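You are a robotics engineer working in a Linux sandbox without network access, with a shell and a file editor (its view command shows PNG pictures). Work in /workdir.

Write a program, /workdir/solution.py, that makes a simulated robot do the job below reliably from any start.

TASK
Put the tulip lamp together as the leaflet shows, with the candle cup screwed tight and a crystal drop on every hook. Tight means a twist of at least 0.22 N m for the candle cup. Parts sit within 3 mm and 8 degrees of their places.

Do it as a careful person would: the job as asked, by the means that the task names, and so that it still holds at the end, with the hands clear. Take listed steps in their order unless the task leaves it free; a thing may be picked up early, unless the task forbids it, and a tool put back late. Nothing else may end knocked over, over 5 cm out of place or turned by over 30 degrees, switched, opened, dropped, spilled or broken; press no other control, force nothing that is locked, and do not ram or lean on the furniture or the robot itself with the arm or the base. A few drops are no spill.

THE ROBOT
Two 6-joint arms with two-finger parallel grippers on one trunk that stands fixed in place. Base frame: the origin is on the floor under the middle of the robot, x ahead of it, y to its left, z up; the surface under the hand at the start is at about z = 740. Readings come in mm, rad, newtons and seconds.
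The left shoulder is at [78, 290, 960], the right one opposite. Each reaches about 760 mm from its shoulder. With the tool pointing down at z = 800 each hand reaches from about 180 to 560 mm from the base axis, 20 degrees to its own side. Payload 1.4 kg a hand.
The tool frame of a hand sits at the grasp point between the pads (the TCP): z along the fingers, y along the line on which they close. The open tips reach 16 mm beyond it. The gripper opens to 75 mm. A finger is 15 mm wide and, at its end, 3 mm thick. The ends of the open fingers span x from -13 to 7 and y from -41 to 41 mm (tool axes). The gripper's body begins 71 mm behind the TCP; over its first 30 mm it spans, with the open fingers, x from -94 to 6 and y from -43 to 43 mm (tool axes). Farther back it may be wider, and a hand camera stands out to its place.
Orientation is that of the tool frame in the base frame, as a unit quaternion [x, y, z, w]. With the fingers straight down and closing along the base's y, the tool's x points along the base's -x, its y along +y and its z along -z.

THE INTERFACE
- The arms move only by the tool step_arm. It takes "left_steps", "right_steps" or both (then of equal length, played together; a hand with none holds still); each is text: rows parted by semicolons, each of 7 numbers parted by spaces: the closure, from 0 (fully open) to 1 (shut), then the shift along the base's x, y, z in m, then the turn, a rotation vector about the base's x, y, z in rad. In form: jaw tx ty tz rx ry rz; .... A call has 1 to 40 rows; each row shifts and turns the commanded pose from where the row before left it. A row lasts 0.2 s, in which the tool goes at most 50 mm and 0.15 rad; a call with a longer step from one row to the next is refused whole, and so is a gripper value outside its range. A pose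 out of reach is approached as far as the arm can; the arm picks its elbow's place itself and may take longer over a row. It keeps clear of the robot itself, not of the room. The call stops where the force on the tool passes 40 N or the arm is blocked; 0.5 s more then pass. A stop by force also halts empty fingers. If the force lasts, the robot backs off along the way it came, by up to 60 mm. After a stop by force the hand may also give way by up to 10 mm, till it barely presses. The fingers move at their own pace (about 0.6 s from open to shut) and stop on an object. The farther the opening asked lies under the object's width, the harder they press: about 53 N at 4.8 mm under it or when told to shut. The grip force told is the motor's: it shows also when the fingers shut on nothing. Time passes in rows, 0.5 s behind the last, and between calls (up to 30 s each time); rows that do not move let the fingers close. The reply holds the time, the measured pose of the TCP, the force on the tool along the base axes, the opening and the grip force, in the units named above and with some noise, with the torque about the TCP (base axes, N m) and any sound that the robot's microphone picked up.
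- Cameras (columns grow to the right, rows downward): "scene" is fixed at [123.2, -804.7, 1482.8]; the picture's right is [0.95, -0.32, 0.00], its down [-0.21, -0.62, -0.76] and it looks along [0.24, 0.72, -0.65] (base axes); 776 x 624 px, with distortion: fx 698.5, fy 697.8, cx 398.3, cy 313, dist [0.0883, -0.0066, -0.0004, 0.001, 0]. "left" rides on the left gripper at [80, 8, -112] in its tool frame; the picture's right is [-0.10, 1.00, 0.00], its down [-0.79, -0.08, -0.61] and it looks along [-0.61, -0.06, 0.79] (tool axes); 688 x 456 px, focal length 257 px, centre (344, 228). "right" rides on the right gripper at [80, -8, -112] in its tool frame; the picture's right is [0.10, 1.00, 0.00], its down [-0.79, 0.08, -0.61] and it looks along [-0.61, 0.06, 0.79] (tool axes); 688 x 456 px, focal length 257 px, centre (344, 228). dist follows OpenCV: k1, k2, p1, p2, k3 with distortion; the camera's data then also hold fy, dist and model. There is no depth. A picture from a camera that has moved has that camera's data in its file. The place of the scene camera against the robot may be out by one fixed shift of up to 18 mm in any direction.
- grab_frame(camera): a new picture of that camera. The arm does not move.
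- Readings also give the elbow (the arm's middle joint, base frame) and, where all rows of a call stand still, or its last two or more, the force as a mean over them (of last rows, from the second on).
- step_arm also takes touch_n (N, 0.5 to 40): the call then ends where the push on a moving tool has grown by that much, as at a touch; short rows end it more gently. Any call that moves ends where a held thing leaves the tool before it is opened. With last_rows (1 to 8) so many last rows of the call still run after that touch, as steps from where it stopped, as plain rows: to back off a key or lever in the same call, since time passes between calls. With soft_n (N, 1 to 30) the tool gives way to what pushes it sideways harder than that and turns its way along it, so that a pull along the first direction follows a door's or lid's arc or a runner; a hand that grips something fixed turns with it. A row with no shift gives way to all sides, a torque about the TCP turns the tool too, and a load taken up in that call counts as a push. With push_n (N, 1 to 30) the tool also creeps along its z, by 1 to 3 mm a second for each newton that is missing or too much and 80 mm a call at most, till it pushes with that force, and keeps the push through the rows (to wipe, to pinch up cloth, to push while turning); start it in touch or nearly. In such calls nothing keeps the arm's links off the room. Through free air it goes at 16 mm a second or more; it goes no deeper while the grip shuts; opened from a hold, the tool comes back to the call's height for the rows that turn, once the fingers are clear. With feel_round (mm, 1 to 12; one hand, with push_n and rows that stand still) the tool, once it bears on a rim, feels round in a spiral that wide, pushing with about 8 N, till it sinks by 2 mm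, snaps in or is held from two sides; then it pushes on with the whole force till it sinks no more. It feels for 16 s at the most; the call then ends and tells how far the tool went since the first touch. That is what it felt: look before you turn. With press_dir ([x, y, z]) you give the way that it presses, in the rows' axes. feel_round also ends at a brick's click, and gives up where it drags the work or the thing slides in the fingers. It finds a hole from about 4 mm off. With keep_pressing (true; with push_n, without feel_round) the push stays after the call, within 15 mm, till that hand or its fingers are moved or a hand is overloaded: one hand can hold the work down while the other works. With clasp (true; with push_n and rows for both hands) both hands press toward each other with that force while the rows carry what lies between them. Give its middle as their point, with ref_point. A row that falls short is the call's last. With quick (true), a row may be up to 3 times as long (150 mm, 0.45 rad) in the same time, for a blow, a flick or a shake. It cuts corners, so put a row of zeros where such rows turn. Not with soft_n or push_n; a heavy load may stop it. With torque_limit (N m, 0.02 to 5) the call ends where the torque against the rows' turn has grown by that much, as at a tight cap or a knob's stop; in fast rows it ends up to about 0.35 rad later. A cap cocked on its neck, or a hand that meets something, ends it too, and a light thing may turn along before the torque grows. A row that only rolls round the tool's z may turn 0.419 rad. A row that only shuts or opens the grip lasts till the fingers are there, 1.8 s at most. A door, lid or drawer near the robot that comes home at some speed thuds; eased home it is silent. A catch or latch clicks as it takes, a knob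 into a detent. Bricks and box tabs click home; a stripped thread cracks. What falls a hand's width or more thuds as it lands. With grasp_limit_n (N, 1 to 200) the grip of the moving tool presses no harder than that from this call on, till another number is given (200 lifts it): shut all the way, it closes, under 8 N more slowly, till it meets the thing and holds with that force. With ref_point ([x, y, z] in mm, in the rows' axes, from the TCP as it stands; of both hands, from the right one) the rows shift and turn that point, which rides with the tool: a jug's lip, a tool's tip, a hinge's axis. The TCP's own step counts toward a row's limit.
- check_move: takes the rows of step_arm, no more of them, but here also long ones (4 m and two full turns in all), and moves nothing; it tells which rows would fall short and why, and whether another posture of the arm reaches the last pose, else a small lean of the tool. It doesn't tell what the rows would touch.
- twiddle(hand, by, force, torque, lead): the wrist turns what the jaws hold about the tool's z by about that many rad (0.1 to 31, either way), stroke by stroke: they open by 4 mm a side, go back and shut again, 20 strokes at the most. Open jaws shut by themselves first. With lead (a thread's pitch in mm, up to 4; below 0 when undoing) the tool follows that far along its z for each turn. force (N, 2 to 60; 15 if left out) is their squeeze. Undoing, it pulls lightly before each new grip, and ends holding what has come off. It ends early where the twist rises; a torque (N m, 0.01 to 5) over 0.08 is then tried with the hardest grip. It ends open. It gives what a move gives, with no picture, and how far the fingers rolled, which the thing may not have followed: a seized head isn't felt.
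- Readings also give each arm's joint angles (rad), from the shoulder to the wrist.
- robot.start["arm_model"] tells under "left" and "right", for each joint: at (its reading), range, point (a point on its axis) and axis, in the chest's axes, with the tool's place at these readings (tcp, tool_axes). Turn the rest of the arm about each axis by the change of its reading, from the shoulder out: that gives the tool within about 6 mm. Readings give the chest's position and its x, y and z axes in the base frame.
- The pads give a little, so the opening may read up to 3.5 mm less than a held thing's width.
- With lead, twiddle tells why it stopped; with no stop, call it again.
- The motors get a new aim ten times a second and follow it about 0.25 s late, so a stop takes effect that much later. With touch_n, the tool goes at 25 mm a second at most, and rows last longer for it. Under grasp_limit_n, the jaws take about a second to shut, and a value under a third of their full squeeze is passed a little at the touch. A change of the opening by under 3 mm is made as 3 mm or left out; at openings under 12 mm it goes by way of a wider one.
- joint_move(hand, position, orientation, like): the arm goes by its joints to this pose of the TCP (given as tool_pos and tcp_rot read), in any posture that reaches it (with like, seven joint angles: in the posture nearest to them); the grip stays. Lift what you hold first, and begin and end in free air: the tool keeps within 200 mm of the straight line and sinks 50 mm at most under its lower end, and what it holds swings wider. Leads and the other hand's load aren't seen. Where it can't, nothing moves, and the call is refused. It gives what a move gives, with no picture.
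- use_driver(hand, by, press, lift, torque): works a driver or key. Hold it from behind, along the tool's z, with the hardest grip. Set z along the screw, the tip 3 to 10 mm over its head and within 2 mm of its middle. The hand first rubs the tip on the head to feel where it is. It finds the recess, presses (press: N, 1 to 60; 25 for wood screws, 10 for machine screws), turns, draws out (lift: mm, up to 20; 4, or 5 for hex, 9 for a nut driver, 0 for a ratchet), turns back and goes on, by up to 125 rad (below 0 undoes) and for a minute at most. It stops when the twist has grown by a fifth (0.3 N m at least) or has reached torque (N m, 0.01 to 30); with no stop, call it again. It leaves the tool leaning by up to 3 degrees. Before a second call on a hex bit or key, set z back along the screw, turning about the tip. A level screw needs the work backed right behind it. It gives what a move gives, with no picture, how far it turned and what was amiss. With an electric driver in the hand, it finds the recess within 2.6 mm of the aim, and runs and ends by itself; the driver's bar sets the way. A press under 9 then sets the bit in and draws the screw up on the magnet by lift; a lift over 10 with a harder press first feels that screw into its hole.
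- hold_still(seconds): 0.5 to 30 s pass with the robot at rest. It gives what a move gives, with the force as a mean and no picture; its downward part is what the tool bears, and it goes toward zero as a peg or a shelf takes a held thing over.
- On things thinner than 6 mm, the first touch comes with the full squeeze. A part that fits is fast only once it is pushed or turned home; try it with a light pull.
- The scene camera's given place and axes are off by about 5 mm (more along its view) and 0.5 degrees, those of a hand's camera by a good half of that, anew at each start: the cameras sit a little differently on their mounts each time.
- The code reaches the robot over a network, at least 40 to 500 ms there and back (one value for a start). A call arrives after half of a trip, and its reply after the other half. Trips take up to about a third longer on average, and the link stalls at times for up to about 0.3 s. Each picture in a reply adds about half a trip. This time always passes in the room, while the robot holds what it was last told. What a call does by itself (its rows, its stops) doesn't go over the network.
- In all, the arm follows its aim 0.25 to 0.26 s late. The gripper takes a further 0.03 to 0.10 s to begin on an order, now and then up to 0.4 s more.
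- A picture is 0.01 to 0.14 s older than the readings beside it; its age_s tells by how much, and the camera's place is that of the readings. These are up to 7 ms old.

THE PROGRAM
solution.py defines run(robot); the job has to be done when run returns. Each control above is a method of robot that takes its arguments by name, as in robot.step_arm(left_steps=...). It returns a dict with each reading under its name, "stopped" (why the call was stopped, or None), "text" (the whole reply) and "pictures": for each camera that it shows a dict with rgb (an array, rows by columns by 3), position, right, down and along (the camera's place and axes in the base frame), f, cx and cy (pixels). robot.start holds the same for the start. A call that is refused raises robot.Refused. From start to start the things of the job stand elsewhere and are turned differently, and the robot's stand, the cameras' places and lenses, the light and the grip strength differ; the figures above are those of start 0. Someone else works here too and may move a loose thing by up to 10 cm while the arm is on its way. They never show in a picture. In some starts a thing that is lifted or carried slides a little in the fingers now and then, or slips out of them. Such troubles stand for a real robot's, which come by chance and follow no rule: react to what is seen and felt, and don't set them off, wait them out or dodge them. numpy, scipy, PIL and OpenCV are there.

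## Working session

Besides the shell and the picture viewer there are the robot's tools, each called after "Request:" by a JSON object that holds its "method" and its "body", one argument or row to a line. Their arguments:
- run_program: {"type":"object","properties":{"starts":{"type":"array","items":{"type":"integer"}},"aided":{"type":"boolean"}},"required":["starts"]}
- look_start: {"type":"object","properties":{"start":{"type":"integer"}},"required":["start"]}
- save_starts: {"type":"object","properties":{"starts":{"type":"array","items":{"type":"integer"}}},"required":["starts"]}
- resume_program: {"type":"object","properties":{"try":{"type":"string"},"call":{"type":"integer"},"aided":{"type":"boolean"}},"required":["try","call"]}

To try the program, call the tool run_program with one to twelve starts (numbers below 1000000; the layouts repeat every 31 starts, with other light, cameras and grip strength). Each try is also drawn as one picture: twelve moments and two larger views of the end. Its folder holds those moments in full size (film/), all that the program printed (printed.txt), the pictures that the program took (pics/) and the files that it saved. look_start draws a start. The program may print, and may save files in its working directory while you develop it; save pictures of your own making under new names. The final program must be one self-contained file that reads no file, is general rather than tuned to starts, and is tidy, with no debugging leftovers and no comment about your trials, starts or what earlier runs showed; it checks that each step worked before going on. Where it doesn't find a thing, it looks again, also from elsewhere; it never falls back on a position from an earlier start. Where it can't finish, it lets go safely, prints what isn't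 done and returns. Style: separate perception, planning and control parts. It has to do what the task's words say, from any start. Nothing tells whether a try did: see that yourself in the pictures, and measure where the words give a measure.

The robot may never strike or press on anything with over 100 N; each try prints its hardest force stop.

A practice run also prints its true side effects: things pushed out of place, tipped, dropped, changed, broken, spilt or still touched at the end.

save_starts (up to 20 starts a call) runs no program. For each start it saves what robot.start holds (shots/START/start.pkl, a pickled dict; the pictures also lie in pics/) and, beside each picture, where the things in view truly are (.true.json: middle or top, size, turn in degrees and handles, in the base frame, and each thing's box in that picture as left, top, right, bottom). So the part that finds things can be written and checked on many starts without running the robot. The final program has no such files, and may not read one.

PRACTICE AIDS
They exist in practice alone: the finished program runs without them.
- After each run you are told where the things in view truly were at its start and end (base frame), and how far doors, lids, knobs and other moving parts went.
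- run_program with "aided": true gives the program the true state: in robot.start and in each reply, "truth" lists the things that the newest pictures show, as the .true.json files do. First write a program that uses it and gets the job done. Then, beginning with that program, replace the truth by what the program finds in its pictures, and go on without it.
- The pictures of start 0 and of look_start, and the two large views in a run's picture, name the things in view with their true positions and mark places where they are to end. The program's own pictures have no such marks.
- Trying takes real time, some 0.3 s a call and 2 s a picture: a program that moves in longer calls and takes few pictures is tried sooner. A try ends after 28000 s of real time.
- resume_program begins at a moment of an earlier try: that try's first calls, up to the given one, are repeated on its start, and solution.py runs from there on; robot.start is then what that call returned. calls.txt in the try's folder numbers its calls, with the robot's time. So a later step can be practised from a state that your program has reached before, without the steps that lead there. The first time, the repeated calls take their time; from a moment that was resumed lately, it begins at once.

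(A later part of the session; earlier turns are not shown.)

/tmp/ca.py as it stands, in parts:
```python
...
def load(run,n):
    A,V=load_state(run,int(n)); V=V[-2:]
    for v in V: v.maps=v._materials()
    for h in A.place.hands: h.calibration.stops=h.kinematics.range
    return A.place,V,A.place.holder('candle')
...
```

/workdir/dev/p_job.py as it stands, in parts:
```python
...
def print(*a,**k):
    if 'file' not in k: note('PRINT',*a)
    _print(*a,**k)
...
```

```bash
cd /workdir; cat src/80_job.py
```

```text
# ======================================================================
# The job
# ======================================================================

class Assembly(Worker):
    """The steps of the leaflet."""

    HOVER = 7.0
    TRIES = [(0, 0, 0)] * 2 + [2.2 * level(k * np.pi / 2) for k in (0, 2, 1, 3)]       # how far off the axis to aim
    TIGHT, AMPLY_TIGHT = 0.33, 0.45     # N m over the wrist's own friction; 0.22 is asked for

    def __init__(self, robot):
        super().__init__(robot)
        self.crept = np.zeros(3)        # how far the lamp has been dragged by the cup

    def on_axis(self, height, turn=0.0):
        return self.place.pose("foot") @ upright(0, 0, turn, height)

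    def set_foot(self):
        if self.place.holder("foot"):
            self.put_aside(self.place.holder("foot"))
        spot = self.planner.lamp_spot()
        if spot is None:
            raise Trouble("there is no place to build the lamp")
        if np.linalg.norm(spot - self.place.pose("foot")[:3, 3]) > 20:
            self.run_errand(self.planner.onto_table("foot", spot))

    def make_room(self, creep=CREEP):
        """Move the last parts away from the lamp while they can still be got at."""
        for errand in filter(None, map(self.planner.fetching, self.planner.hemmed_in(creep))):
            self.run_errand(errand)

    def situation(self, hand):
        """Where two opposite points of the lamp are, and where on its part a hand holds."""
        points = apply(self.place.pose("foot"), [(50, 0, 0), (-50, 0, 0)])
        return np.vstack([points, inverse(hand.held.frame.local())[:3, 3]])

    def look_at_lamp(self, hand, planned):
        """Look with both cameras; the situation must still be about the one planned for."""
        support = self.look(self.place.hands, "foot")
        *moved, slid = np.linalg.norm(self.situation(hand) - planned, axis=1)
        if not support["foot"].sure(self.evidence) or max(moved) > 15:
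            raise Trouble("the lamp has been moved")
        if support[hand.held.name].doubtful() or slid > 10:
            raise Trouble(f"the {hand.held.name} doesn't sit in the hand as it should")

    # ---- parts that go on the lamp's axis

    def fit(self, name):
        """Put a part on the lamp and see that it sits there."""
        place, seat = self.place, THREAD_START if name == "cup" else SEATS[name]
        if not self.sits(name, seat):
            hand, turn, attitude = self.bring(name)
            self.enter(name, hand, turn, attitude)
            for depth in (2, 14):                               # the arm is soft: against friction it has to aim lower
                self.reach(hand, self.tool_with(hand, self.on_axis(seat - depth, turn)), speed=50.0, free=False)
                if place.pose(name)[2, 3] < TABLE_Z + seat + 8:
                    break
            self.let_go(hand, "foot", (1, 1, 3, 0.02, 0.02, 0.05))
            support = self.look(place.hands, name)
            if not (support[name].sure(self.evidence) and self.sits(name, seat)):
                raise Trouble(f"the {name} doesn't sit in its place")
            self.check_drops(support)

    def sits(self, name, seat):
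        T = inverse(self.on_axis(seat)) @ self.place.pose(name)
        return (name in self.place.carried_by("foot") and np.hypot(*T[:2, 3]) < 3 and -5 < T[2, 3] < 3.5
                and lean(T) < 6 * DEG)

    def bring(self, name):
        """Take a part and hold it over the lamp, watched by the other hand.

        Returns the hand, the part's turn on the lamp and its attitude above it.
        """
        self.make_handy(name)
        hand = self.pick_up(self.planner.onto_lamp(name))
        way = self.carry(self.planner.onto_lamp(name, leans=(4, 8, 12)), hand)
        self.watch(hand, [self.on_axis(ENTRIES[name] + z)[:3, 3] for z in (-25, -5, 10, 30)], way)
        start, goal = (inverse(self.place.pose("foot")) @ T for T in (way.start, way.goal))
        return hand, heading(goal[:, 0]), start[:3, :3]

    def enter(self, name, hand, turn, attitude):
        """Line a held part up with the lamp's axis and lower it a little past the entry."""
        place, planned, entry = self.place, self.situation(hand), ENTRIES[name]
        self.look_at_lamp(hand, planned)
        for aside in self.TRIES:
            above = self.on_axis(TOPS[name] + self.HOVER) @ pose(R=attitude)
            hover = self.on_axis(entry + self.HOVER, turn)
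            stops = [above, hover] if TABLE_Z + TOPS[name] < place.pose(name)[2, 3] else [hover]
            self.reach(hand, *(self.tool_with(hand, T) for T in stops), speed=50.0)
            for _ in range(3):
                self.look_at_lamp(hand, planned)
                before, sinking = hand.q, hand.point_jacobian(place.pose(name)[:3, 3])[:, 1]
                self.trim(hand, hand.held.frame.local()[:3, 3], apply(self.on_axis(entry), aside), unit(sinking), 0.5)
                if np.abs(hand.q - before).max() < 0.004:
                    break
            grip, sink = hand.held.frame.local(), (entry - 8 + TABLE_Z - place.pose(name)[2, 3]) / sinking[2]
            self.motion.follow(hand, [hand.q + [0, sink, 0, 0, 0, 0]], 20.0, free=False)
            if self.has_entered(name, hand, planned, grip):
                return
            self.reach(hand, self.tool_with(hand, self.on_axis(entry - 14, turn)), speed=20.0, free=False)
            if self.has_entered(name, hand, planned, grip):
                return
        raise Trouble(f"the {name} doesn't go on")

    def has_entered(self, name, hand, planned, grip):
        """Whether a part is past the entry. The socket hides the candle's end, so the hand's way tells its depth."""
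        self.look_at_lamp(hand, planned)
        entry = inverse(self.on_axis(ENTRIES[name]))
        seen, felt = ((entry @ T)[:3, 3] for T in (self.place.pose(name), hand.tool() @ grip))
        return (felt if name == "candle" else seen)[2] < -3.5 and np.hypot(*seen[:2]) < 5

    # ---- turning the cup

    def get_round_cup(self, angle):
        """Bring a hand to the cup to turn it. Returns the hand, the turn it is at and the stroke it can make."""
        place = self.place
        for _ in range(3):
            plan = self.planner.turning(angle)
            if plan is None:
                raise Trouble("no hand can turn the cup")
            hand, hold, start, stroke = plan
            tools = [on_cup(place.pose("cup"), hold, turn) for turn in np.linspace(start, start - stroke, 5)]
            if self.approach("foot", Pick(hand, hold, inverse(place.pose("foot")) @ tools[0]), tools[1:]):
                return hand, start, stroke
        raise Trouble("the lamp keeps being moved")

    def swing(self, hand, start, end, speed=300.0, free=False, shift=0 * UP):
        """Take the hand round the cup from one turn to another, shifting it on the way."""
        T, shares = self.place.pose("cup"), np.linspace(0, 1, int(abs(end - start) / 0.1) + 2)[1:]
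        tools = [on_cup(shifted(T, share * shift), hand.hold, start + share * (end - start)) for share in shares]
        self.reach(hand, *(drawn_in(hand, tool) for tool in tools), speed=speed, free=free)

    def grip_cup(self, hand):
        self.motion.jaws(hand, 0)
        if not hand.grips():
            raise Trouble("the fingers missed the cup")

    def release_cup(self, hand, turned_by):
        """Open the fingers and see how the lamp stands. Returns how far it has turned more than expected."""
        place, expected = self.place, self.place.pose("foot") @ upright(0, 0, turned_by, 0)
        dragged = upright(*apply(hand.tool() @ inverse(hand.hold.tool), CUP_GRIP * UP)[:2], heading(expected[:, 0]))
        self.motion.jaws(hand, hand.hold.opening)
        views = [place.view(hand)]
        T = place.best_pose("foot", [expected, dragged], standing(5, 0.1), views)[0]
        place.stand("foot", place.best_turn("foot", T, views)[0], 2.0)
        place.loosen("cup", (0, 0, 1, 0, 0, 0))
        if not place.refine(views, (5, 3, 2))["foot"].sure():
            raise Trouble("the lamp isn't where the fingers left it")
        self.crept += (place.pose("foot") - expected)[:3, 3]
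        return wrap(heading(place.pose("foot")[:, 0]) - heading(expected[:, 0]))

    def leave_cup(self, hand):
        self.withdraw(hand, 40)
        self.motion.recentre(hand)

    def screw_cup(self):
        """Run the cup down till the lamp turns along; then bear down on it and tighten it."""
        hand, start, stroke = self.get_round_cup(210 * DEG)
        end, twists = start - stroke, []
        for count in range(int(12 * np.pi / stroke)):
            if count:
                self.swing(hand, end, start, free=True)
            self.grip_cup(hand)
            self.swing(hand, start, end)
            twists.append(self.motion.twist(hand))
            dragged = abs(self.release_cup(hand, 0.0)) > 10 * DEG
            if (dragged or twists[-1] > np.median(twists) + 0.09) and count * stroke > 3 * np.pi:
                self.swing(hand, end, start - stroke / 4, free=True)
                if self.tighten(hand, start - stroke / 4, end, min(np.median(twists), 0.15)):
                    self.leave_cup(hand)
                    return
        raise Trouble("the cup doesn't get tight")

    def tighten(self, hand, start, end, friction):
        self.grip_cup(hand)
        turns, twist = np.arange(start, end, -8 * DEG), 0.0
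        for k, (before, after) in enumerate(zip(turns, turns[1:])):
            if k in (0, 5):
                self.motion.bear_down(hand, 18 if k == 0 else 26)
            self.swing(hand, before, after, speed=100.0)
            twist = max(twist, self.motion.twist(hand) - friction)
            if twist > self.AMPLY_TIGHT:
                break
        self.motion.bear_down(hand, 0)
        self.release_cup(hand, 0.0)
        return twist > self.TIGHT

    def turn_lamp(self, angle):
        """Turn the whole lamp clockwise, the way that tightens the cup, and steer it back to where it stood."""
        while angle > 12 * DEG:
            hand, start, stroke = self.get_round_cup(angle)
            self.grip_cup(hand)
            self.swing(hand, start, start - stroke, speed=100.0, shift=-np.clip(self.crept, -10 * stroke, 10 * stroke))
            self.release_cup(hand, -stroke)
            self.leave_cup(hand)
            angle -= stroke

    # ---- drops

    def hang(self, name):
        """Hang a drop on a free hook and see that it hangs there."""
        place, planner = self.place, self.planner
        if name in place.carried_by("dish"):
            return
        if not place.holder(name):
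            self.make_room(CREEP / 3)
            self.make_handy(name)
            self.turn_lamp(planner.turn_for(name))
        hand = self.pick_up(planner.onto_hook(name, map(place.hook, place.free_hooks())))
        way = self.carry(planner.onto_hook(name, map(place.hook, place.free_hooks())), hand)
        number, planned, (valley, tip) = place.hook_near(way.goal), self.situation(hand), HOOK[1:]
        attitude = (inverse(place.hook(number)) @ way.goal)[:3, :3]

        def eye_at(point):
            return self.tool_with(hand, at_hook(place.hook(number), attitude, point))
        watched = [(r, 0, z) for r, z in (valley, tip, tip + (8, 0), valley - (0, 25))]
        self.watch(hand, apply(place.hook(number), watched), way)
        self.look_at_lamp(hand, planned)
        self.reach(hand, eye_at(tip + (7, 1)), speed=40.0)
        self.look_at_lamp(hand, planned)
        eye, hook = apply(hand.held.frame.local(), EYE_HEIGHT * UP), place.hook(number)
        self.trim(hand, eye, apply(hook, (tip[0], 0, tip[1])), hook[:3, 0], 1.2)
        self.reach(hand, eye_at(tip + (-3, -1)), eye_at(valley + (0.5, 1)), speed=25.0)
        self.look_at_lamp(hand, planned)
        if not place.is_threaded(name):
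            raise Trouble(f"the {name} has missed its hook")
        self.reach(hand, eye_at(valley - (0, EYE_PLAY)), speed=25.0)
        self.let_go(hand, "dish", loose(2, 0.05))
        place.hang(name, number, heading(attitude[:, 0]))
        support = self.look(place.hands, name)
        if not convincing(name, place.pose(name), support[name]):
            raise Trouble(f"the {name} doesn't hang on its hook")
        self.check_drops(support)

    def check_drops(self, support):
        """Look for any drop that no longer shows on its hook."""
        for name in self.place.carried_by("dish"):
            if support[name].total > 80 and support[name].share() < 0.33:
                self.seek(name)

    # ---- the whole

    def steps(self):
        """Each step's words, what does it, and the thing that it is about."""
        yield "look over the table", self.survey, None
        yield "stand the foot", self.set_foot, "foot"
        yield "make room round the foot", self.make_room, "foot"
        for name in ("stem", "dish", "cup"):
            yield f"put the {name} on", partial(self.fit, name), name
        yield "screw the cup tight", self.screw_cup, "cup"
        yield from self.hangings()
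        for name in ("candle", "shade"):
            yield f"put the {name} in", partial(self.fit, name), name
            yield from self.hangings()

    def hangings(self):
        """A step for each drop that doesn't hang, or no longer does."""
        while self.place.unhung():
            name = self.planner.next_drop()[0]
            yield "hang the drops", partial(self.hang, name), name

    def recover(self, name, keep_hold):
        """After a step went wrong, get the hands free and find the lamp and the step's things again."""
        place = self.place
        self.back_out()
        for each in dict.fromkeys(self.handled + [name, "foot"]) if name else ():
            hand = place.holder(each)
            if hand is None:
                self.seek(each)
            elif not (self.sees(each) and each == name and keep_hold):
                self.put_aside(hand)

    def persist(self, step, name, attempts=8):
        """Do a step, starting it anew if it goes wrong. Returns whether it got done."""
        self.handled = []
        for attempt in range(attempts):
            self.evidence = max(0.4 - 0.05 * attempt, 0.28)
            try:
                if attempt:
                    self.recover(name, keep_hold=attempt % 3 > 0)
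                step()
                return True
            except Exception as trouble:                        # a refused call or a failed fit is met like any trouble
                print(f"Trouble: {trouble}")
        return False

    def leave(self):
        """End with empty hands, clear of everything."""
        self.back_out()
        for hand in self.place.hands:
            if hand.held:
                self.put_aside(hand)
        for hand in self.place.hands:
            self.park(hand)


def run(robot):
    assembly = Assembly(robot)
    for words, step, name in assembly.steps():
        if not assembly.persist(step, name):
            print(f"Not done: {words}, and all that comes after it in the leaflet.")
            break
    else:
        print("The lamp is together.")
    assembly.persist(assembly.leave, None, 2)
```

```bash
cd /workdir; awk '$2>=890 && $2<=990' runs/051_start346/calls.txt | tr '\n' ';'; echo; ls runs/051_start346/pics | grep png | awk -F_ '$1>=420 && $1<=485' | tr '\n' ' '; cat runs/051_start346/printed.txt | head -5
```

```text
366 893.6 s step_arm;367 897.2 s step_arm;368 897.3 s grab_frame;369 897.5 s grab_frame;370 899.9 s step_arm;371 900.0 s grab_frame;372 900.2 s grab_frame;373 902.2 s step_arm;374 903.5 s step_arm;375 906.1 s step_arm;376 906.2 s grab_frame;377 906.4 s grab_frame;378 908.8 s step_arm;379 910.0 s step_arm;380 910.8 s step_arm;381 913.0 s step_arm;382 913.1 s grab_frame;383 913.3 s grab_frame;384 915.9 s step_arm;385 920.0 s step_arm;386 920.1 s grab_frame;387 922.8 s step_arm;388 922.9 s grab_frame;389 924.9 s step_arm;390 927.9 s step_arm;391 930.2 s step_arm;392 930.3 s grab_frame;393 935.4 s step_arm;394 940.5 s step_arm;395 945.7 s step_arm;396 945.8 s grab_frame;397 946.0 s grab_frame;398 948.5 s step_arm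;399 948.6 s grab_frame;400 948.8 s grab_frame;401 951.0 s step_arm;402 952.2 s step_arm;403 953.4 s step_arm;404 953.5 s grab_frame;405 953.7 s grab_frame;406 955.8 s step_arm;407 957.2 s step_arm;408 958.4 s step_arm;409 958.5 s grab_frame;410 958.7 s grab_frame;411 962.1 s step_arm;412 962.2 s grab_frame;413 962.4 s grab_frame;414 965.5 s step_arm;415 966.8 s step_arm;416 967.6 s step_arm;417 969.8 s step_arm;418 969.9 s grab_frame;419 970.1 s grab_frame;420 973.3 s step_arm;421 977.7 s step_arm;422 977.8 s grab_frame;423 980.6 s step_arm;424 981.8 s step_arm;425 983.6 s step_arm;426 983.7 s grab_frame;427 987.1 s step_arm;428 987.2 s grab_frame;
421_left.png 422_right.png 427_left.png 428_right.png 432_left.png 434_left.png 438_left.png 442_left.png 443_right.png 445_left.png 446_right.png 450_left.png 451_right.png 455_left.png 456_right.png 458_left.png 459_right.png 465_left.png 466_right.png 469_left.png 473_left.png 475_left.png 483_left.png 484_right.png 485_scene.png Trouble: the fingers missed the shade
Trouble: the shade is out of reach
Trouble: the shade is out of reach
Trouble: the shade is out of reach
Trouble: the shade is out of reach
```

```bash
cd /workdir; cat src/70_skills.py
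```

```text
# ======================================================================
# Skills: moving, looking, taking and leaving
# ======================================================================

# Where the left hand looks over the table from, and where it rests: x, y, z, then heading and tilt in degrees.
SURVEY = [(300, 170, 1010, -30, 8), (440, 330, 1000, -20, 20), (330, 330, 1040, 12, 14), (250, 400, 1000, -10, 5)]
SECOND_SURVEY = [(470, 150, 1050, -25, 30), (520, 300, 1060, 10, 35), (400, 460, 1020, 5, 20), (290, 260, 980, -45, 0)]
RESTS = [SURVEY[-1], (215, 460, 1040, 35, 10), (420, 440, 1100, 15, 40), (130, 490, 1060, 70, 10),
         (480, 300, 1130, 0, 55)]
GRIP_FORCES = {"candle": 20, "drop": 25}                         # N; the other parts get the full squeeze


def posture_at(hand, stop):
    x, y, z, azimuth, tilt = stop
    return hand.kinematics.joints(pose((x, y * hand.side, z), tool_axes(azimuth * DEG * hand.side, tilt * DEG)))


def posture(hand, tool):
    q = hand.posture_for(tool)
    if hand.kinematics.slack(q) < -0.02:
        raise Trouble(f"the {hand.name} arm can't reach there")
    return q


class Worker:
    """What the robot can do with any of the things."""

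    def __init__(self, robot):
        self.place = Workplace(robot)
        self.planner = Planner(self.place)
        self.motion = Motion(robot, self.place.hands)
        self.handled = []                                       # what has been taken hold of in the present step
        self.evidence = 0.4                                     # the share of an outline that has to show

    # ---- moving

    def travel(self, hand, *tools):
        """Go to the first of these poses through free air. The other arm makes way for all of them."""
        other, postures = self.place.other(hand), [posture(hand, tool) for tool in tools]
        needed = [solid for q in postures for solid in arm_solids(hand, q, hand.opening, load_of(hand))]
        in_the_way = min(gap(a, b, ARM_GUARD) for a, b in product(needed, present_solids(other))) < 12
        if in_the_way or not self.go(hand, postures[0]):
            self.park(other, needed)
            if not self.go(hand, postures[0]):
                raise Trouble(f"the {hand.name} arm has no free way")

    def go(self, hand, q, room=0.0, keep_off=()):
        """Go round everything as it stands to a posture, if that has this much room. Returns whether it did."""
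        beside = present_solids(self.place.other(hand))
        if Clearance(self.place, hand, hand.opening, load_of(hand), other_arm=beside + list(keep_off))(q, room) < room:
            return False
        if joint_distance(hand.q, q) < 0.02:
            return True
        path = route(Clearance(self.place, hand, hand.opening, load_of(hand), other_arm=beside), q)
        if path is not None and self.motion.follow(hand, path, 150.0 if hand.held else 220.0):
            raise Trouble(f"the {hand.name} arm was stopped on its way")
        return path is not None

    def park(self, hand, keep_off=()):
        """Put a hand out of the way, unless it has a load, which is to stay over the table. Returns whether it did."""
        return not hand.held and any(self.go(hand, posture_at(hand, stop), 12, keep_off) for stop in RESTS)

    def reach(self, hand, *tools, speed=80.0, free=True):
        """Take the tool along straight lines. Unless it moves `free`, it goes on pressing at the end."""
        path = []
        for start, end in zip((hand.tool(),) + tools, tools):
            path += [posture(hand, tool) for tool in straight(start, end)]
        if self.motion.follow(hand, path, speed, free):
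            raise Trouble(f"the {hand.name} hand met something")

    def withdraw(self, hand, distance=STANDOFF):
        self.reach(hand, drawn_back(hand, hand.tool(), distance))

    def open_to(self, hand, opening):
        """Set the empty fingers' opening, after drawing them back from whatever they would meet."""
        now, then = (Clearance(self.place, hand, each)(hand.q) for each in (hand.opening, opening))
        if then < min(now - 1, 6):
            self.withdraw(hand, 35)
        self.motion.jaws(hand, opening)

    def trim(self, hand, point, target, way, tolerance, nudges=5):
        """Nudge the wrist till a point of the tool frame lies on the line through `target` along `way`."""
        across, drive = np.eye(3) - np.outer(way, way), self.motion.drives[hand]
        bias = drive.bias
        for count in range(nudges + 1):
            here = apply(hand.tool(), point)
            error = across @ (target - here)
            if np.linalg.norm(error) < tolerance:
                return
            if np.linalg.norm(error) < 8 and count < nudges:
                change = np.linalg.lstsq(across @ hand.point_jacobian(here)[:, 3:5], error, rcond=None)[0]
                self.motion.nudge(hand, np.r_[0, 0, 0, np.clip(change, -0.012, 0.012), 0])
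        drive.bias = bias                                       # the hand is probably in touch with something

    # ---- looking

    def views_from(self, stops):
        """What each empty hand's camera sees from those of the stops that it can get to, and the scene."""
        views = []
        for hand in self.place.hands:
            self.park(self.place.other(hand))
            for stop in stops:
                if not hand.held and self.go(hand, posture_at(hand, stop), 20):
                    views.append(self.place.view(hand))
        return views + [self.place.view()]

    def survey(self):
        """Look over the whole table."""
        place, pictures = self.place, self.motion.robot.start["pictures"]
        views = []
        if place.table is None:
            views = [place.view(hand, pictures[hand.name]) for hand in place.hands]
            views.append(place.view(None, pictures["scene"]))
            for hand, view in zip(place.hands, views):
                place.gauge_camera(hand, view)
        for hand in place.hands:
            self.motion.jaws(hand, 0)
        for hand in place.hands:
            self.park(hand)
            place.gauge_camera(hand, place.view(hand))
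        for stops in (SURVEY, SECOND_SURVEY):
            views += self.views_from(stops)
            place.survey(views)
            if set(LOOKS) <= set(place.things):
                return
        missing = [kind for kind in LOOKS if kind not in place.things and kind not in ("leaflet", "block")]
        if missing:
            raise Trouble("not in sight: " + ", ".join(missing))

    def look(self, hands, wanted):
        """Update the estimate, above all of one thing, from these hands' cameras. Returns each thing's support."""
        place = self.place
        place.unsettle()
        views = [place.view(hand) for hand in hands]
        support = place.refine(views)
        found = [name for name in place.strays(support, wanted) if place.search_nearby(name, views, support[name])]
        found += [hand for hand in hands if hand.held and support[hand.held.name].share() < 0.58
                  and place.search_in_hand(hand, views, support[hand.held.name])]
        support = place.refine(views) if found or place.search_beside(wanted, views, support[wanted]) else support
        return place.refine(views) if place.search_turn(views, support["hooks"]) else support

    def sees(self, name, *hands):
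        """Whether a look with these hands' cameras, else with both, shows a thing where it is taken to be."""
        return self.look(hands or self.place.hands, name)[name].sure(self.evidence + 0.07 * (kind_of(name) == "drop"))

    def watch(self, hand, points, way):
        """Put the other hand where its camera sees these points from the side, while this one goes its way."""
        other, tool = self.place.other(hand), self.tool_with(hand, way.goal)
        later = (arm_solids(hand, posture(hand, tool), hand.opening, load_of(hand))
                 + arm_solids(hand, posture(hand, drawn_back(hand, tool, 35)), hand.hold.opening))
        sight = np.mean(points, axis=0) - apply(hand.tool(), CAMERA_PLACE)
        q = self.planner.viewpoint(other, np.array(points), present_solids(hand), later, sight)
        if q is not None:
            self.go(other, q)

    def views_of(self, point):
        """What the cameras see, at one time, of the table round a point."""
        place = self.place
        points = np.r_[point[:2], TABLE_Z + 30] + 100 * np.array([level(k * np.pi / 2) for k in range(4)] + [0 * UP])
        unknown = [(Shape(box((-150, -150, 0), (150, 150, 50)), spacing=40.0), upright(*point[:2]))]
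        for hand in [hand for hand in place.hands if not hand.held]:
            q = self.planner.viewpoint(hand, points, present_solids(place.other(hand)), unknown, slope=25 * DEG)
            if q is None or not self.go(hand, q):
                self.park(hand)
        return [place.view(hand) for hand in place.hands] + [place.view()]

    def seek(self, name):
        """Find a thing again, near where it was last or else anywhere, and whatever it has knocked over."""
        place, last = self.place, self.place.pose(name)[:3, 3]
        for stops in (None, SURVEY, SECOND_SURVEY):
            views = self.views_from(stops) if stops else self.views_of(last)
            for other in place.strays(place.refine(views), name):
                if other != name:
                    place.relocate(other, views, place.pose(other)[:3, 3])
            if place.relocate(name, views, None if stops else last):
                place.refine(views)
                return
        raise Trouble(f"the {name} is nowhere to be seen")

    # ---- taking

    def pick_up(self, errand, holds=None):
        """Take a part and lift it clear, unless it is held already. Returns the hand."""
        place, name = self.place, errand.name
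        if place.holder(name):
            return place.holder(name)
        self.handled.append(name)
        for _ in range(4):
            pick = self.planner.pick(errand, holds)[1]
            if pick is None:
                raise Trouble(f"the {name} is out of reach")
            tool = place.pose(name) @ pick.tool
            place.failed_approaches.append((pick.hand, tool))
            if self.approach(name, pick, [shifted(tool, 30 * UP)]):
                self.close_on(name, pick)
                place.failed_approaches.pop()
                self.lift(pick.hand)
                return pick.hand
        raise Trouble(f"the {name} keeps being moved")

    def approach(self, name, pick, onward=()):
        """Bring the open fingers round a thing. Returns False if it has been moved."""
        place, (hand, hold, on_part) = self.place, pick
        planned = place.pose(name)
        tool, hand.hold = planned @ on_part, hold
        self.open_to(hand, hold.opening)
        self.travel(hand, drawn_back(hand, tool), tool, *onward)
        for distance in (14, 0, 14, 0):
            if not self.sees(name, hand):
                raise Trouble(f"the {name} isn't where it was")
            if np.linalg.norm((place.pose(name) @ on_part - planned @ on_part)[:3, 3]) > 12:
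                self.reach(hand, drawn_back(hand, tool))
                return False
            tool = place.pose(name) @ on_part
            self.reach(hand, drawn_back(hand, tool, distance))
            if distance == 0:
                self.trim(hand, np.zeros(3), tool[:3, 3], tool[:3, 2], 1.8, nudges=3)
                miss = apply(inverse(tool), hand.tool()[:3, 3])
                if np.hypot(*miss[:2]) < 5 and miss[2] > -4.5:
                    return True
        raise Trouble(f"the fingers don't get round the {name}")

    def close_on(self, name, pick):
        place, (hand, hold, on_part) = self.place, pick
        self.motion.jaws(hand, 0, GRIP_FORCES.get(kind_of(name), 200))
        if not hand.grips():
            raise Trouble(f"the fingers missed the {name}")
        grip = inverse(hand.tool()) @ place.pose(name)
        grip[1, 3] -= (grip @ on_part)[1, 3]
        hand.held = place.things[name]
        place.attach(name, hand.frame, hold.scoop @ grip, loose(1.0, 0.02))

    def lift(self, hand):
        """Raise what a hand holds till it is free, and see that it has come along."""
        name = hand.held.name
        for _ in range(2):
            self.reach(hand, drawn_in(hand, shifted(hand.tool(), self.planner.rise_to_clear(name) * UP)))
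            if not self.sees(name, hand):
                raise Trouble(f"the {name} doesn't sit in the hand as it should")
            if self.planner.rise_to_clear(name) < 18:
                return

    # ---- leaving

    @staticmethod
    def tool_with(hand, T):
        """The tool's pose at which what it holds has this one."""
        return T @ inverse(hand.held.frame.local())

    def carry(self, errand, hand):
        """Bring what a hand holds to the start of the best way to its place. Returns that way."""
        way = self.planner.put(errand, hand, hand.held.frame.local(), hand.hold.opening)[1]
        if way is None:
            self.put_aside(hand)
            raise Trouble(f"the {errand.name} has to be taken anew")
        self.travel(hand, self.tool_with(hand, way.start), self.tool_with(hand, way.goal))
        return way

    def let_go(self, hand, parent, spread):
        """Open the fingers, take the thing as resting on `parent`, and draw back."""
        place, name = self.place, hand.held.name
        T = place.pose(name)
        if parent is None:
            place.stand(name, T, 3.0)
        else:
            place.attach(name, place.things[parent].frame, inverse(place.pose(parent)) @ T, spread)
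        hand.held = None
        self.motion.jaws(hand, hand.hold.opening)
        self.motion.relax(hand)
        self.withdraw(hand, 35)

    def set_down(self, errand, hand):
        """Leave what a hand holds on the table or in the rack."""
        way = self.carry(errand, hand)
        self.look([hand], errand.name)
        self.reach(hand, self.tool_with(hand, way.start), speed=40.0)
        self.reach(hand, self.tool_with(hand, shifted(way.goal, -1.5 * UP)), speed=40.0, free=False)
        self.let_go(hand, "rack" if "rack" in errand.met else None, loose(1.5, 0.05))
        if not self.sees(errand.name, hand):
            raise Trouble(f"the {errand.name} isn't where it was put")

    def make_handy(self, name):
        """If a part can't be taken for the lamp as it is, make room round it, or set it nearer, upright or turned."""
        planner = self.planner
        for _ in range(5):
            if self.place.holder(name) or planner.pick_to_fit(name)[1]:
                return
            errand = planner.fetching(name) if planner.can_lift(name) else planner.clearing(name)
            if errand is None:
                break
            self.run_errand(errand)
        raise Trouble(f"the {name} is out of reach")

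    def run_errand(self, errand):
        self.set_down(errand, self.pick_up(errand, self.planner.holds_for(errand.name, far=True)))

    def put_aside(self, hand):
        errand = self.planner.aside(hand)
        if errand is None:
            raise Trouble(f"there is nowhere to put the {hand.held.name}")
        self.set_down(errand, hand)

    def back_out(self):
        """Free the hands from whatever they were at."""
        for hand in self.place.hands:
            self.motion.bear_down(hand, 0)
            if hand.held:
                way = self.planner.way_out(hand.held.name)
                self.reach(hand, *(drawn_in(hand, self.tool_with(hand, T)) for T in way), speed=40.0)
            elif hand.hold:
                self.motion.jaws(hand, max(hand.hold.opening, hand.opening))
                if Clearance(self.place, hand, hand.opening)(hand.q) < 12:
                    self.withdraw(hand)
```

```bash
cd /workdir; python3 tools/montage.py view/m.png 2 1.0 runs/051_start346/pics/469_left.png runs/051_start346/pics/473_left.png runs/051_start346/pics/475_left.png runs/051_start346/pics/483_left.png; for n in 469 473 475 483; do python3 -c "
import json;d=json.load(open('runs/051_start346/pics/${n}_left.json'));print({k:d[k] for k in d if k in ('position','along')})"; done; grep -n "shade" src/50_planning.py src/25_parts.py | cut -c1-200
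```

```text
{'position': [656.6, 372.4, 974.5], 'along': [0.4807, -0.6884, -0.5432]}
{'position': [687.6, 410.3, 939.9], 'along': [0.5396, -0.7292, -0.4208]}
{'position': [718.4, 397.8, 936.7], 'along': [0.5396, -0.7347, -0.411]}
{'position': [164.1, 424.0, 1106.0], 'along': [0.6498, -0.1831, -0.7377]}
src/50_planning.py:189:    """The tool pose that has the shade's flared lip between the pads, swung in the plane of that lip."""
src/50_planning.py:195:    """Pinches of the shade's lip. Swung any farther, the broad back of the inner finger would ride on the rim."""
src/50_planning.py:228:    if kind == "shade":
src/50_planning.py:238:                           "cup": (CUP_GRIP, 55, [(72, 7)]), "shade": (9, 44, [(64, 4)]),
src/50_planning.py:240:    tilts = {"cup": range(-150, 151, 15), "shade": (-150, -135, -120, -105, -90, -75, 120, 135, 150)}.get(
src/50_planning.py:245:    return holds + rim_holds() * (kind == "shade")
src/50_planning.py:313:        """The shade has to be lifted so high that it may begin leaning toward an arm, by one of these angles."""
src/50_planning.py:316:        axes = [unit(np.cross(goal[:3, 3] - hand.base(), UP)) for hand in self.place.hands if name == "shade"]
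src/50_planning.py:555:        if name in ("candle", "shade"):
src/50_planning.py:585:        for name in ("stem", "dish", "cup", "candle", "shade"):
src/25_parts.py:45:    "shade": Shape(Lathe(SHADE_PROFILE)),
src/25_parts.py:56:MASSES = {"foot": 0.7, "stem": 0.17, "dish": 0.1, "cup": 0.08, "candle": 0.02, "shade": 0.16, "drop": 0.015}    # kg
src/25_parts.py:58:SEATS = {"stem": 30.0, "dish": 130.0, "cup": 140.0, "candle": 163.0, "shade": 163.0}     # heights on the foot
src/25_parts.py:60:TOPS = {"stem": ROD_TOP, "dish": ROD_TOP, "cup": ROD_TOP, "candle": SEATS["cup"] + 40, "shade": SEATS["candle"] + 82}
src/25_parts.py:61:ENTRIES = dict(TOPS, shade=SEATS["cup"] + 36)
src/25_parts.py:65:FALLEN = {"stem": [90], "cup": [90, 52, 180], "candle": [90], "shade": [88, 180], "drop": [90]}
```

View /workdir/view/m.png

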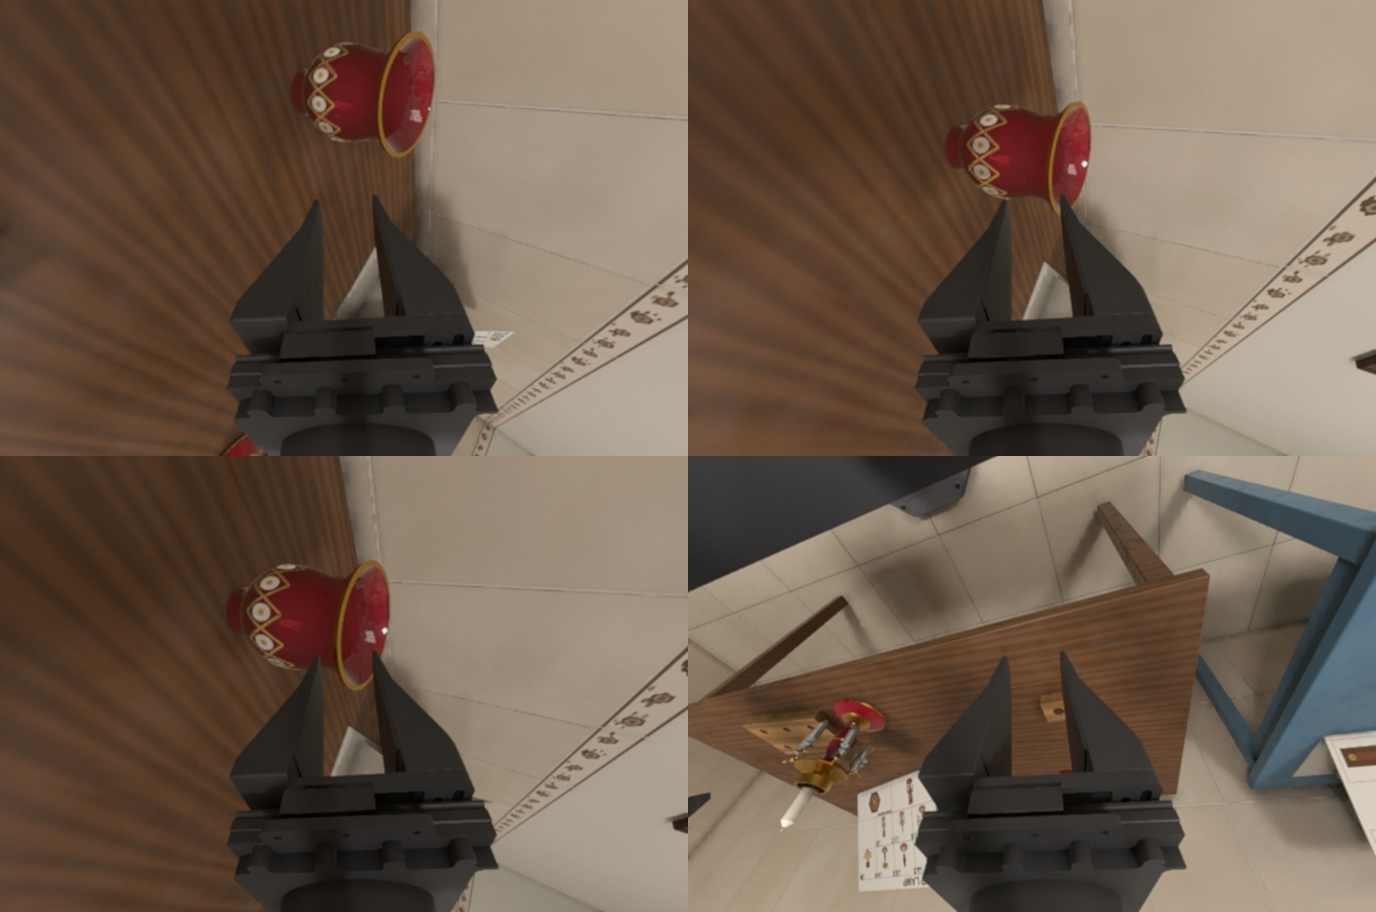

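```bash
cd /workdir; sed -n 1,345p src/50_planning.py
```

```text
# ======================================================================
# Planning: room to move
# ======================================================================

AMPLE = 30.0                    # gaps wider than this are all the same
ARM_GUARD, TRUNK_GUARD = 36.0, 8.0      # what the robot itself keeps between its parts
RAISING = np.array([0, -1.0, 0.15, 0.6, 0, 0])      # a change of posture that lifts the hand


def gap(a, b, guard=0.0):
    """The gap between two solids, each a shape with its pose, less a guard."""
    (shape_a, T_a), (shape_b, T_b), ample = a, b, AMPLE + guard
    least = np.linalg.norm(apply(T_a, shape_a.middle) - apply(T_b, shape_b.middle)) - shape_a.size - shape_b.size
    if least < ample:
        a_in_b = inverse(T_b) @ T_a
        least = shape_b.distance(apply(a_in_b, shape_a.middle)[None], np.inf)[0] - shape_a.size
        if least < ample:
            least = min(shape_b.distance(apply(a_in_b, shape_a.cloud), ample).min(),
                        shape_a.distance(apply(inverse(a_in_b), shape_b.cloud), ample).min())
    return least - guard


def height_over_table(solid):
    shape, T = solid
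    return (shape.cloud @ T[2, :3]).min() + T[2, 3] - TABLE_Z


def load_of(hand):
    """What a hand holds, as a shape with its pose in the tool frame."""
    return hand.held and (hand.held.shape, hand.held.frame.local())


def arm_solids(hand, q, opening, load=None):
    """The fingers, palm, camera, wrist, forearm, upper arm and, if any, the load."""
    T = hand.tool_at(q)
    links = hand.kinematics.link_solids(hand.calibration.true_joints(q))[::-1]
    return ([(finger_shape(round(opening)), T), (PALM, T), (STALK, T)] + links
            + ([(load[0], T @ load[1])] if load else []))


def present_solids(hand):
    return arm_solids(hand, hand.q, hand.opening, load_of(hand))


class Clearance:
    """Measures how far one arm, with its load, keeps from everything else.

    The fingers may touch the things in `felt`, the load those in `met`; both may brush those in `grazed`.
    """

    def __init__(self, place, hand, opening, load=None, felt=(), met=(), grazed=(), absent=(), other_arm=()):
        self.hand, self.opening, self.load = hand, opening, load
        self.felt, self.met, self.grazed, self.other_arm = felt, met, grazed, list(other_arm)
        self.things = {name: (body.shape, body.frame.world()) for name, body in place.things.items()
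                       if name not in absent and all(body is not each.held for each in place.hands)}

    def gaps(self, q):
        for k, solid in enumerate(arm_solids(self.hand, q, self.opening, self.load)):
            for name in ["table", *self.things]:
                if name not in (self.felt if k == 0 else self.met if k == 6 else ()):
                    width = height_over_table(solid) if name == "table" else gap(solid, self.things[name])
                    if width < -2 or k not in (0, 6) or name not in self.grazed:
                        yield width
            yield from (gap(solid, other, ARM_GUARD) for other in self.other_arm)
            yield from (gap(solid, (part, np.eye(4)), TRUNK_GUARD) for part in TRUNK if k not in (4, 5))

    def __call__(self, q, needed=-np.inf):
        """The least gap at a posture; the search ends at one under `needed`."""
        least = AMPLE
        for width in self.gaps(q):
            least = min(least, width)
            if least < needed:
                break
        return least

    def least(self, postures, needed):
        least = AMPLE
        for q in postures:
            least = least if least < needed else min(least, self(q, needed))
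        return least


def joint_distance(a, b):
    return np.linalg.norm((b - a) * (1.3, 1.3, 1.0, 0.7, 0.6, 0.35))


def densified(corners, step=0.045):
    """The postures along straight pieces in joint space, without the first."""
    return [q for a, b in zip(corners, corners[1:])
            for q in np.linspace(a, b, int(joint_distance(a, b) / step) + 2)[1:]]


def straight(start, end, step=8.0):
    """The poses along the straight way from one to another, without the first."""
    d = difference(start, end)
    count = int(max(np.linalg.norm(d[:3]), 100 * np.linalg.norm(d[3:])) / step) + 1
    return [blend(start, end, k / count) for k in range(1, count + 1)]


def detour(is_free, start, goal):
    """The corners of a way that is found by growing a random tree from either end, or None."""
    dice, trees = np.random.default_rng(0), [[[start]], [[goal]]]
    for count in range(70):
        target = (start + dice.uniform() * (goal - start) + dice.uniform(0, 0.6) * RAISING
                  + dice.normal(0, (0.3, 0.25, 0.3, 0.4, 0.4, 0.3)))
        for tree in trees[::1 if count % 2 else -1]:
            branch = min(tree, key=lambda corners: joint_distance(corners[-1], target))
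            tree.append(branch + list(takewhile(is_free, densified([branch[-1], target])))[-1:])
            target = tree[-1][-1]
        if joint_distance(trees[0][-1][-1], trees[1][-1][-1]) < 1e-6:
            corners = trees[0][-1] + trees[1][-1][-2::-1]
            for k in range(len(corners) - 2, 0, -1):
                if all(map(is_free, densified([corners[k - 1], corners[k + 1]]))):
                    del corners[k]
            return corners
    return None


def route(clearance, goal):
    """A free way from the present posture to another, or None. It may be as tight as its ends only near them."""
    start = clearance.hand.q
    ends = [(q, clearance(q) - 1.5) for q in (start, goal)]
    plain = [[]] + [vias for lift in (0.12, 0.25, 0.45) for vias in (
        [goal + lift * RAISING], [start + lift * RAISING], [start + lift * RAISING, goal + lift * RAISING])]

    def is_free(margin, q):
        needed = min(margin, *(room + 25 * joint_distance(q, end) for end, room in ends))
        return clearance.hand.kinematics.slack(q) > 0 and clearance(q, needed) >= needed
    for margin in (22, 12, 6):
        for vias in plain:
            path = densified([start] + vias + [goal])
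            if all(is_free(margin, q) for q in path[2::3] + path[0::3] + path[1::3]):
                return path
        corners = margin < 22 and detour(partial(is_free, margin), start, goal)
        if corners:
            return densified(corners)
    return None


def strain(hand, q):
    """How much a posture is to be avoided; infinite if it can't be had."""
    slack = hand.kinematics.slack(q)
    if slack < 0.06:
        return np.inf
    return 0.1 / slack + 0.6 * (q[4] - np.pi / 2) ** 2 + 0.08 * q[5] ** 2


def crowding(least_gap, needed=3.0):
    return np.inf if least_gap < needed else 8 / least_gap


def crampedness(room):
    return (np.maximum(130 - room, 0) / 45) ** 2


def cheapest(candidates, surcharge):
    """The best of some (cost, item) pairs, once a surcharge is added, which is worked out for promising ones only."""
    best_cost, best = np.inf, None
    for cost, item in sorted(candidates, key=lambda candidate: candidate[0]):
        if cost + 0.5 >= best_cost:
            break
        cost += surcharge(item)
        if cost < best_cost:
            best_cost, best = cost, item
    return best_cost, best


# ======================================================================
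# Planning: where to take hold and how to put down
# ======================================================================

# The tool's pose on an upright part, the fingers' opening before and at the grip, a cost,
# and by how much the closing fingers tip the part over toward the hand.
Hold = namedtuple("Hold", "tool opening width cost scoop", defaults=[np.eye(4)])
Pick = namedtuple("Pick", "hand hold tool")         # the tool's pose is in the part's frame
Way = namedtuple("Way", "cost start goal")          # two poses between which a part goes straight to its place
Errand = namedtuple("Errand", "name ways met")      # a part, the ways to its place, and what it may touch there
STANDOFF = 50.0
CREEP = 25.0                                        # how far the lamp may wander as the cup is tightened
CUP_GRIP = 28.0                                     # the height at which the fingers hold the cup


def hold_on_axis(height, tilt, pad=(0, 0, 0), aside=0):
    """The tool pose that has this point between the pads on the part's axis."""
    return pose(UP * height, tool_axes(aside * DEG, tilt * DEG)) @ pose(-np.array(pad, float))


def pinch_on_rim(swing, side):
    """The tool pose that has the shade's flared lip between the pads, swung in the plane of that lip."""
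    flare = rotation([0, -SHADE_FLARE, 0]) @ np.diag([-1.0, 1, -1]) @ rotation(UP * side * 90 * DEG)
    return pose((-SHADE_LIP[0], 0, SHADE_LIP[1]), flare @ rotation([0, swing * DEG, 0])) @ pose((-swing / 20, 0, -9.5))


def rim_holds():
    """Pinches of the shade's lip. Swung any farther, the broad back of the inner finger would ride on the rim."""
    return [Hold(pinch_on_rim(swing, side), 26, 5, 0.5 * (swing / 30) ** 2)
            for swing in (0, 15, 30, -25) for side in (1, -1)]


def holds_of(kind):
    if kind == "foot":
        return [Hold(hold_on_axis(122, tilt), 45, 7.8, abs(tilt - 25) / 60) for tilt in (0, 15, 30, 45, 60, 70)]
    if kind == "stem":
        return [Hold(hold_on_axis(56, tilt, (0, 0, 4)), 68, 37.5, abs(tilt - 40) / 50)
                for tilt in (15, 30, 40, 50, 60, 68)]
    if kind == "dish":
        return [Hold(hold_on_axis(6.5, tilt, (tilt / 14, 0, 12.5)), 48, 32, (tilt / 40) ** 2)
                for tilt in range(0, 51, 10)]
    if kind == "cup":
        return [Hold(hold_on_axis(CUP_GRIP, tilt, (0, 0, 7)), 75, 55, tilt / 30) for tilt in (0, 15, 30, 45, 55)]
    if kind == "candle":
        return [Hold(hold_on_axis(52, tilt, (0, 0, 4)), 48, 20, abs(tilt - 35) / 50)
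                for tilt in (15, 25, 35, 45, 55, 65)]
    if kind == "drop":
        return [Hold(hold_on_axis(38, tilt, (0, 0, 7), aside), 30, 14.5, abs(tilt - 55) / 20 + abs(aside) / 25)
                for tilt in (34, 41, 48, 55) for aside in (0, 15, -15, 30, -30, 45, -45)]
    return rim_holds()


def far_holds_of(kind):
    """Holds that don't suit the lamp, but are good for fetching a part nearer or for turning it."""
    if kind == "drop":
        return [Hold(hold_on_axis(38, tilt, (0, 0, 7), aside + 22.5), 30, 14.5, tilt / 60)
                for tilt in (0, 15, 30) for aside in (0, 45, 90, 135)]
    if kind == "dish":
        return [Hold(shifted(hold_on_axis(6.5, tilt, (2, 0, 11.5)), (-HOOK[1, 0] - 1, 0, 0)), 24, 2.4, 2 + tilt / 60)
                for tilt in (40, 48)]
    if kind == "shade":
        pinches = [(pinch_on_rim(0, side), -side * scoop * DEG) for side in (1, -1) for scoop in (14, 26, 38)]
        return [Hold(tool @ scoop, 30, 5, 2 + 3 * abs(angle), scoop) for tool, angle in pinches
                for scoop in [turned(np.eye(4), (angle, 0, 0), np.array([0, 0, 9.5]))]]
    return []


def fallen_holds_of(kind):
    """Holds for a part that has fallen over. Narrow, shallow ones let the hand lean sideways."""
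    height, width, fits = {"stem": (56, 37.5, [(58, 6), (46, 11.5)]), "candle": (45, 20, [(36, 9.5), (27, 12)]),
                           "cup": (CUP_GRIP, 55, [(72, 7)]), "shade": (9, 44, [(64, 4)]),
                           "drop": (35, 14.5, [(27, 10.5), (21, 11.5)])}[kind]
    tilts = {"cup": range(-150, 151, 15), "shade": (-150, -135, -120, -105, -90, -75, 120, 135, 150)}.get(
        kind, (-130, -120, -110, -100, -90, -80, -70, -60, -40, 50, 58, 66, 74, 82, 90, 98, 106, 114, 122, 132))
    asides = (22.5, -22.5, 67.5, -67.5) if kind == "drop" else (0,)
    holds = [Hold(hold_on_axis(height, tilt, (0, 0, depth), aside), opening, width, 12 / (opening - width))
             for (opening, depth), tilt, aside in product(fits, tilts, asides)]
    return holds + rim_holds() * (kind == "shade")


def backed_off(tool, distance=STANDOFF):
    return shifted(tool, -distance * tool[:3, 2])


def drawn_back(hand, tool, distance=STANDOFF):
    """The tool backed off, and tilted outward if the arm is too short for that."""
    tool = backed_off(tool, distance)
    axis = unit(np.cross(tool[:3, 3] - hand.base(), UP))
    for tilt in np.linspace(0, distance / 150, 6):
        tilted = turned(tool, tilt * axis, tool[:3, 3])
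        if hand.kinematics.slack(hand.posture_for(tilted)) > 0.05:
            return tilted
    return tool


def drawn_in(hand, tool):
    """The tool moved toward the arm's base, if the arm is too short for it as it is."""
    nearer = [shifted(tool, distance * unit((hand.base() - tool[:3, 3]) * (1, 1, 0))) for distance in range(0, 41, 4)]
    return next((T for T in nearer if hand.kinematics.slack(hand.posture_for(T)) > 0.02), tool)


def on_cup(T, hold, turn):
    return upright(T[0, 3], T[1, 3], turn, T[2, 3]) @ hold.tool


def longest_run(flags):
    """The indices of the longest unbroken stretch of true flags that lie on a circle."""
    best, run = [], []
    for k in list(range(len(flags))) * 2:
        run = (run + [k])[-len(flags):] if flags[k] else []
        best = max(best, run, key=len)
    return best


def share_hidden(eye, points, solids):
    hidden = [shape.hides(apply(inverse(T), eye), apply(inverse(T), points)) for shape, T in solids]
    return np.any(hidden, axis=0).mean()


def spaced(spots, costs, count, spacing=40.0):
    """The cheapest places that keep a distance from each other, as (cost, place) pairs."""
    kept = []
    for k in np.argsort(costs):
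        if len(kept) < count and all(np.linalg.norm(spots[k] - other) > spacing for _, other in kept):
            kept.append((costs[k], spots[k]))
    return kept


class Planner:
    """Chooses holds, places and viewpoints."""

    def __init__(self, place):
        self.place = place

    # ---- errands

    @staticmethod
    def lowered(name, goal, rise, met=(), turns=range(0, 360, 10)):
        goals = [goal @ upright(0, 0, turn * DEG, 0) for turn in turns]
        return Errand(name, [Way(0, shifted(each, rise * UP), each) for each in goals], met)

    def onto_table(self, name, spot):
        return self.lowered(name, upright(*spot[:2]), 30)

    def onto_lamp(self, name, leans=(6,)):
        """The shade has to be lifted so high that it may begin leaning toward an arm, by one of these angles."""
        goal = self.place.pose("foot") @ pose(SEATS[name] * UP)
        errand = self.lowered(name, goal, TOPS[name] + 18 - SEATS[name], self.place.family("foot"))
        axes = [unit(np.cross(goal[:3, 3] - hand.base(), UP)) for hand in self.place.hands if name == "shade"]
        leaning = [Way(angle / 2, turned(way.start, angle * DEG * axis, way.start[:3, 3]), way.goal)
                   for way, angle, axis in product(errand.ways, leans, axes)]
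        return errand._replace(ways=errand.ways + leaning)

    @staticmethod
    def onto_hook(name, hooks):
        attitudes = [((twist / 9) ** 2 + tip / 8, rotation([0, tip * DEG, 0]) @ rotation(UP * (turn + twist) * DEG))
                     for turn in (0, 180) for twist in (0, -5, 5, -14, 14) for tip in (0, 7, 14)]
        return Errand(name, [Way(cost, at_hook(hook, attitude, HOOK[2] + (22, 1)), at_hook(hook, attitude))
                             for hook in hooks for cost, attitude in attitudes], ["dish"])

    def putting_down(self, name, hands, lying):
        """Errands, with their costs, that put a part where one of these hands reaches it well."""
        place, kind = self.place, kind_of(name)
        spots, room, reaches = self.free_spots(name)
        reach = np.min([reaches[place.hands.index(hand)] for hand in hands], axis=0)
        spots = spaced(spots, np.abs(reach - 410) / 60 + crampedness(room), 10)
        if kind == "drop":
            errands = [(abs(turn) / 30, self.lowered(name, place.pose("rack") @ hole, 30, ["rack"], (turn, turn + 180)))
                       for hole in place.free_holes(name) for turn in (0, 20, -20, 40, -40, 65, -65, 90)]
        else:
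            errands = [(cost, self.onto_table(name, spot)) for cost, spot in spots]
        for tilt, (cost, spot), turn in product(FALLEN.get(kind, [])[:lying], spots[:4], range(0, 360, 45)):
            errands.append((cost + 3, self.lowered(name, upright(*spot[:2], turn * DEG) @ resting(kind, tilt), 30)))
        return errands

    def aside(self, hand):
        """The handiest errand that rids a hand of what it holds, if need be a little above the table, or None."""
        errands, grip = [], hand.held.frame.local()
```

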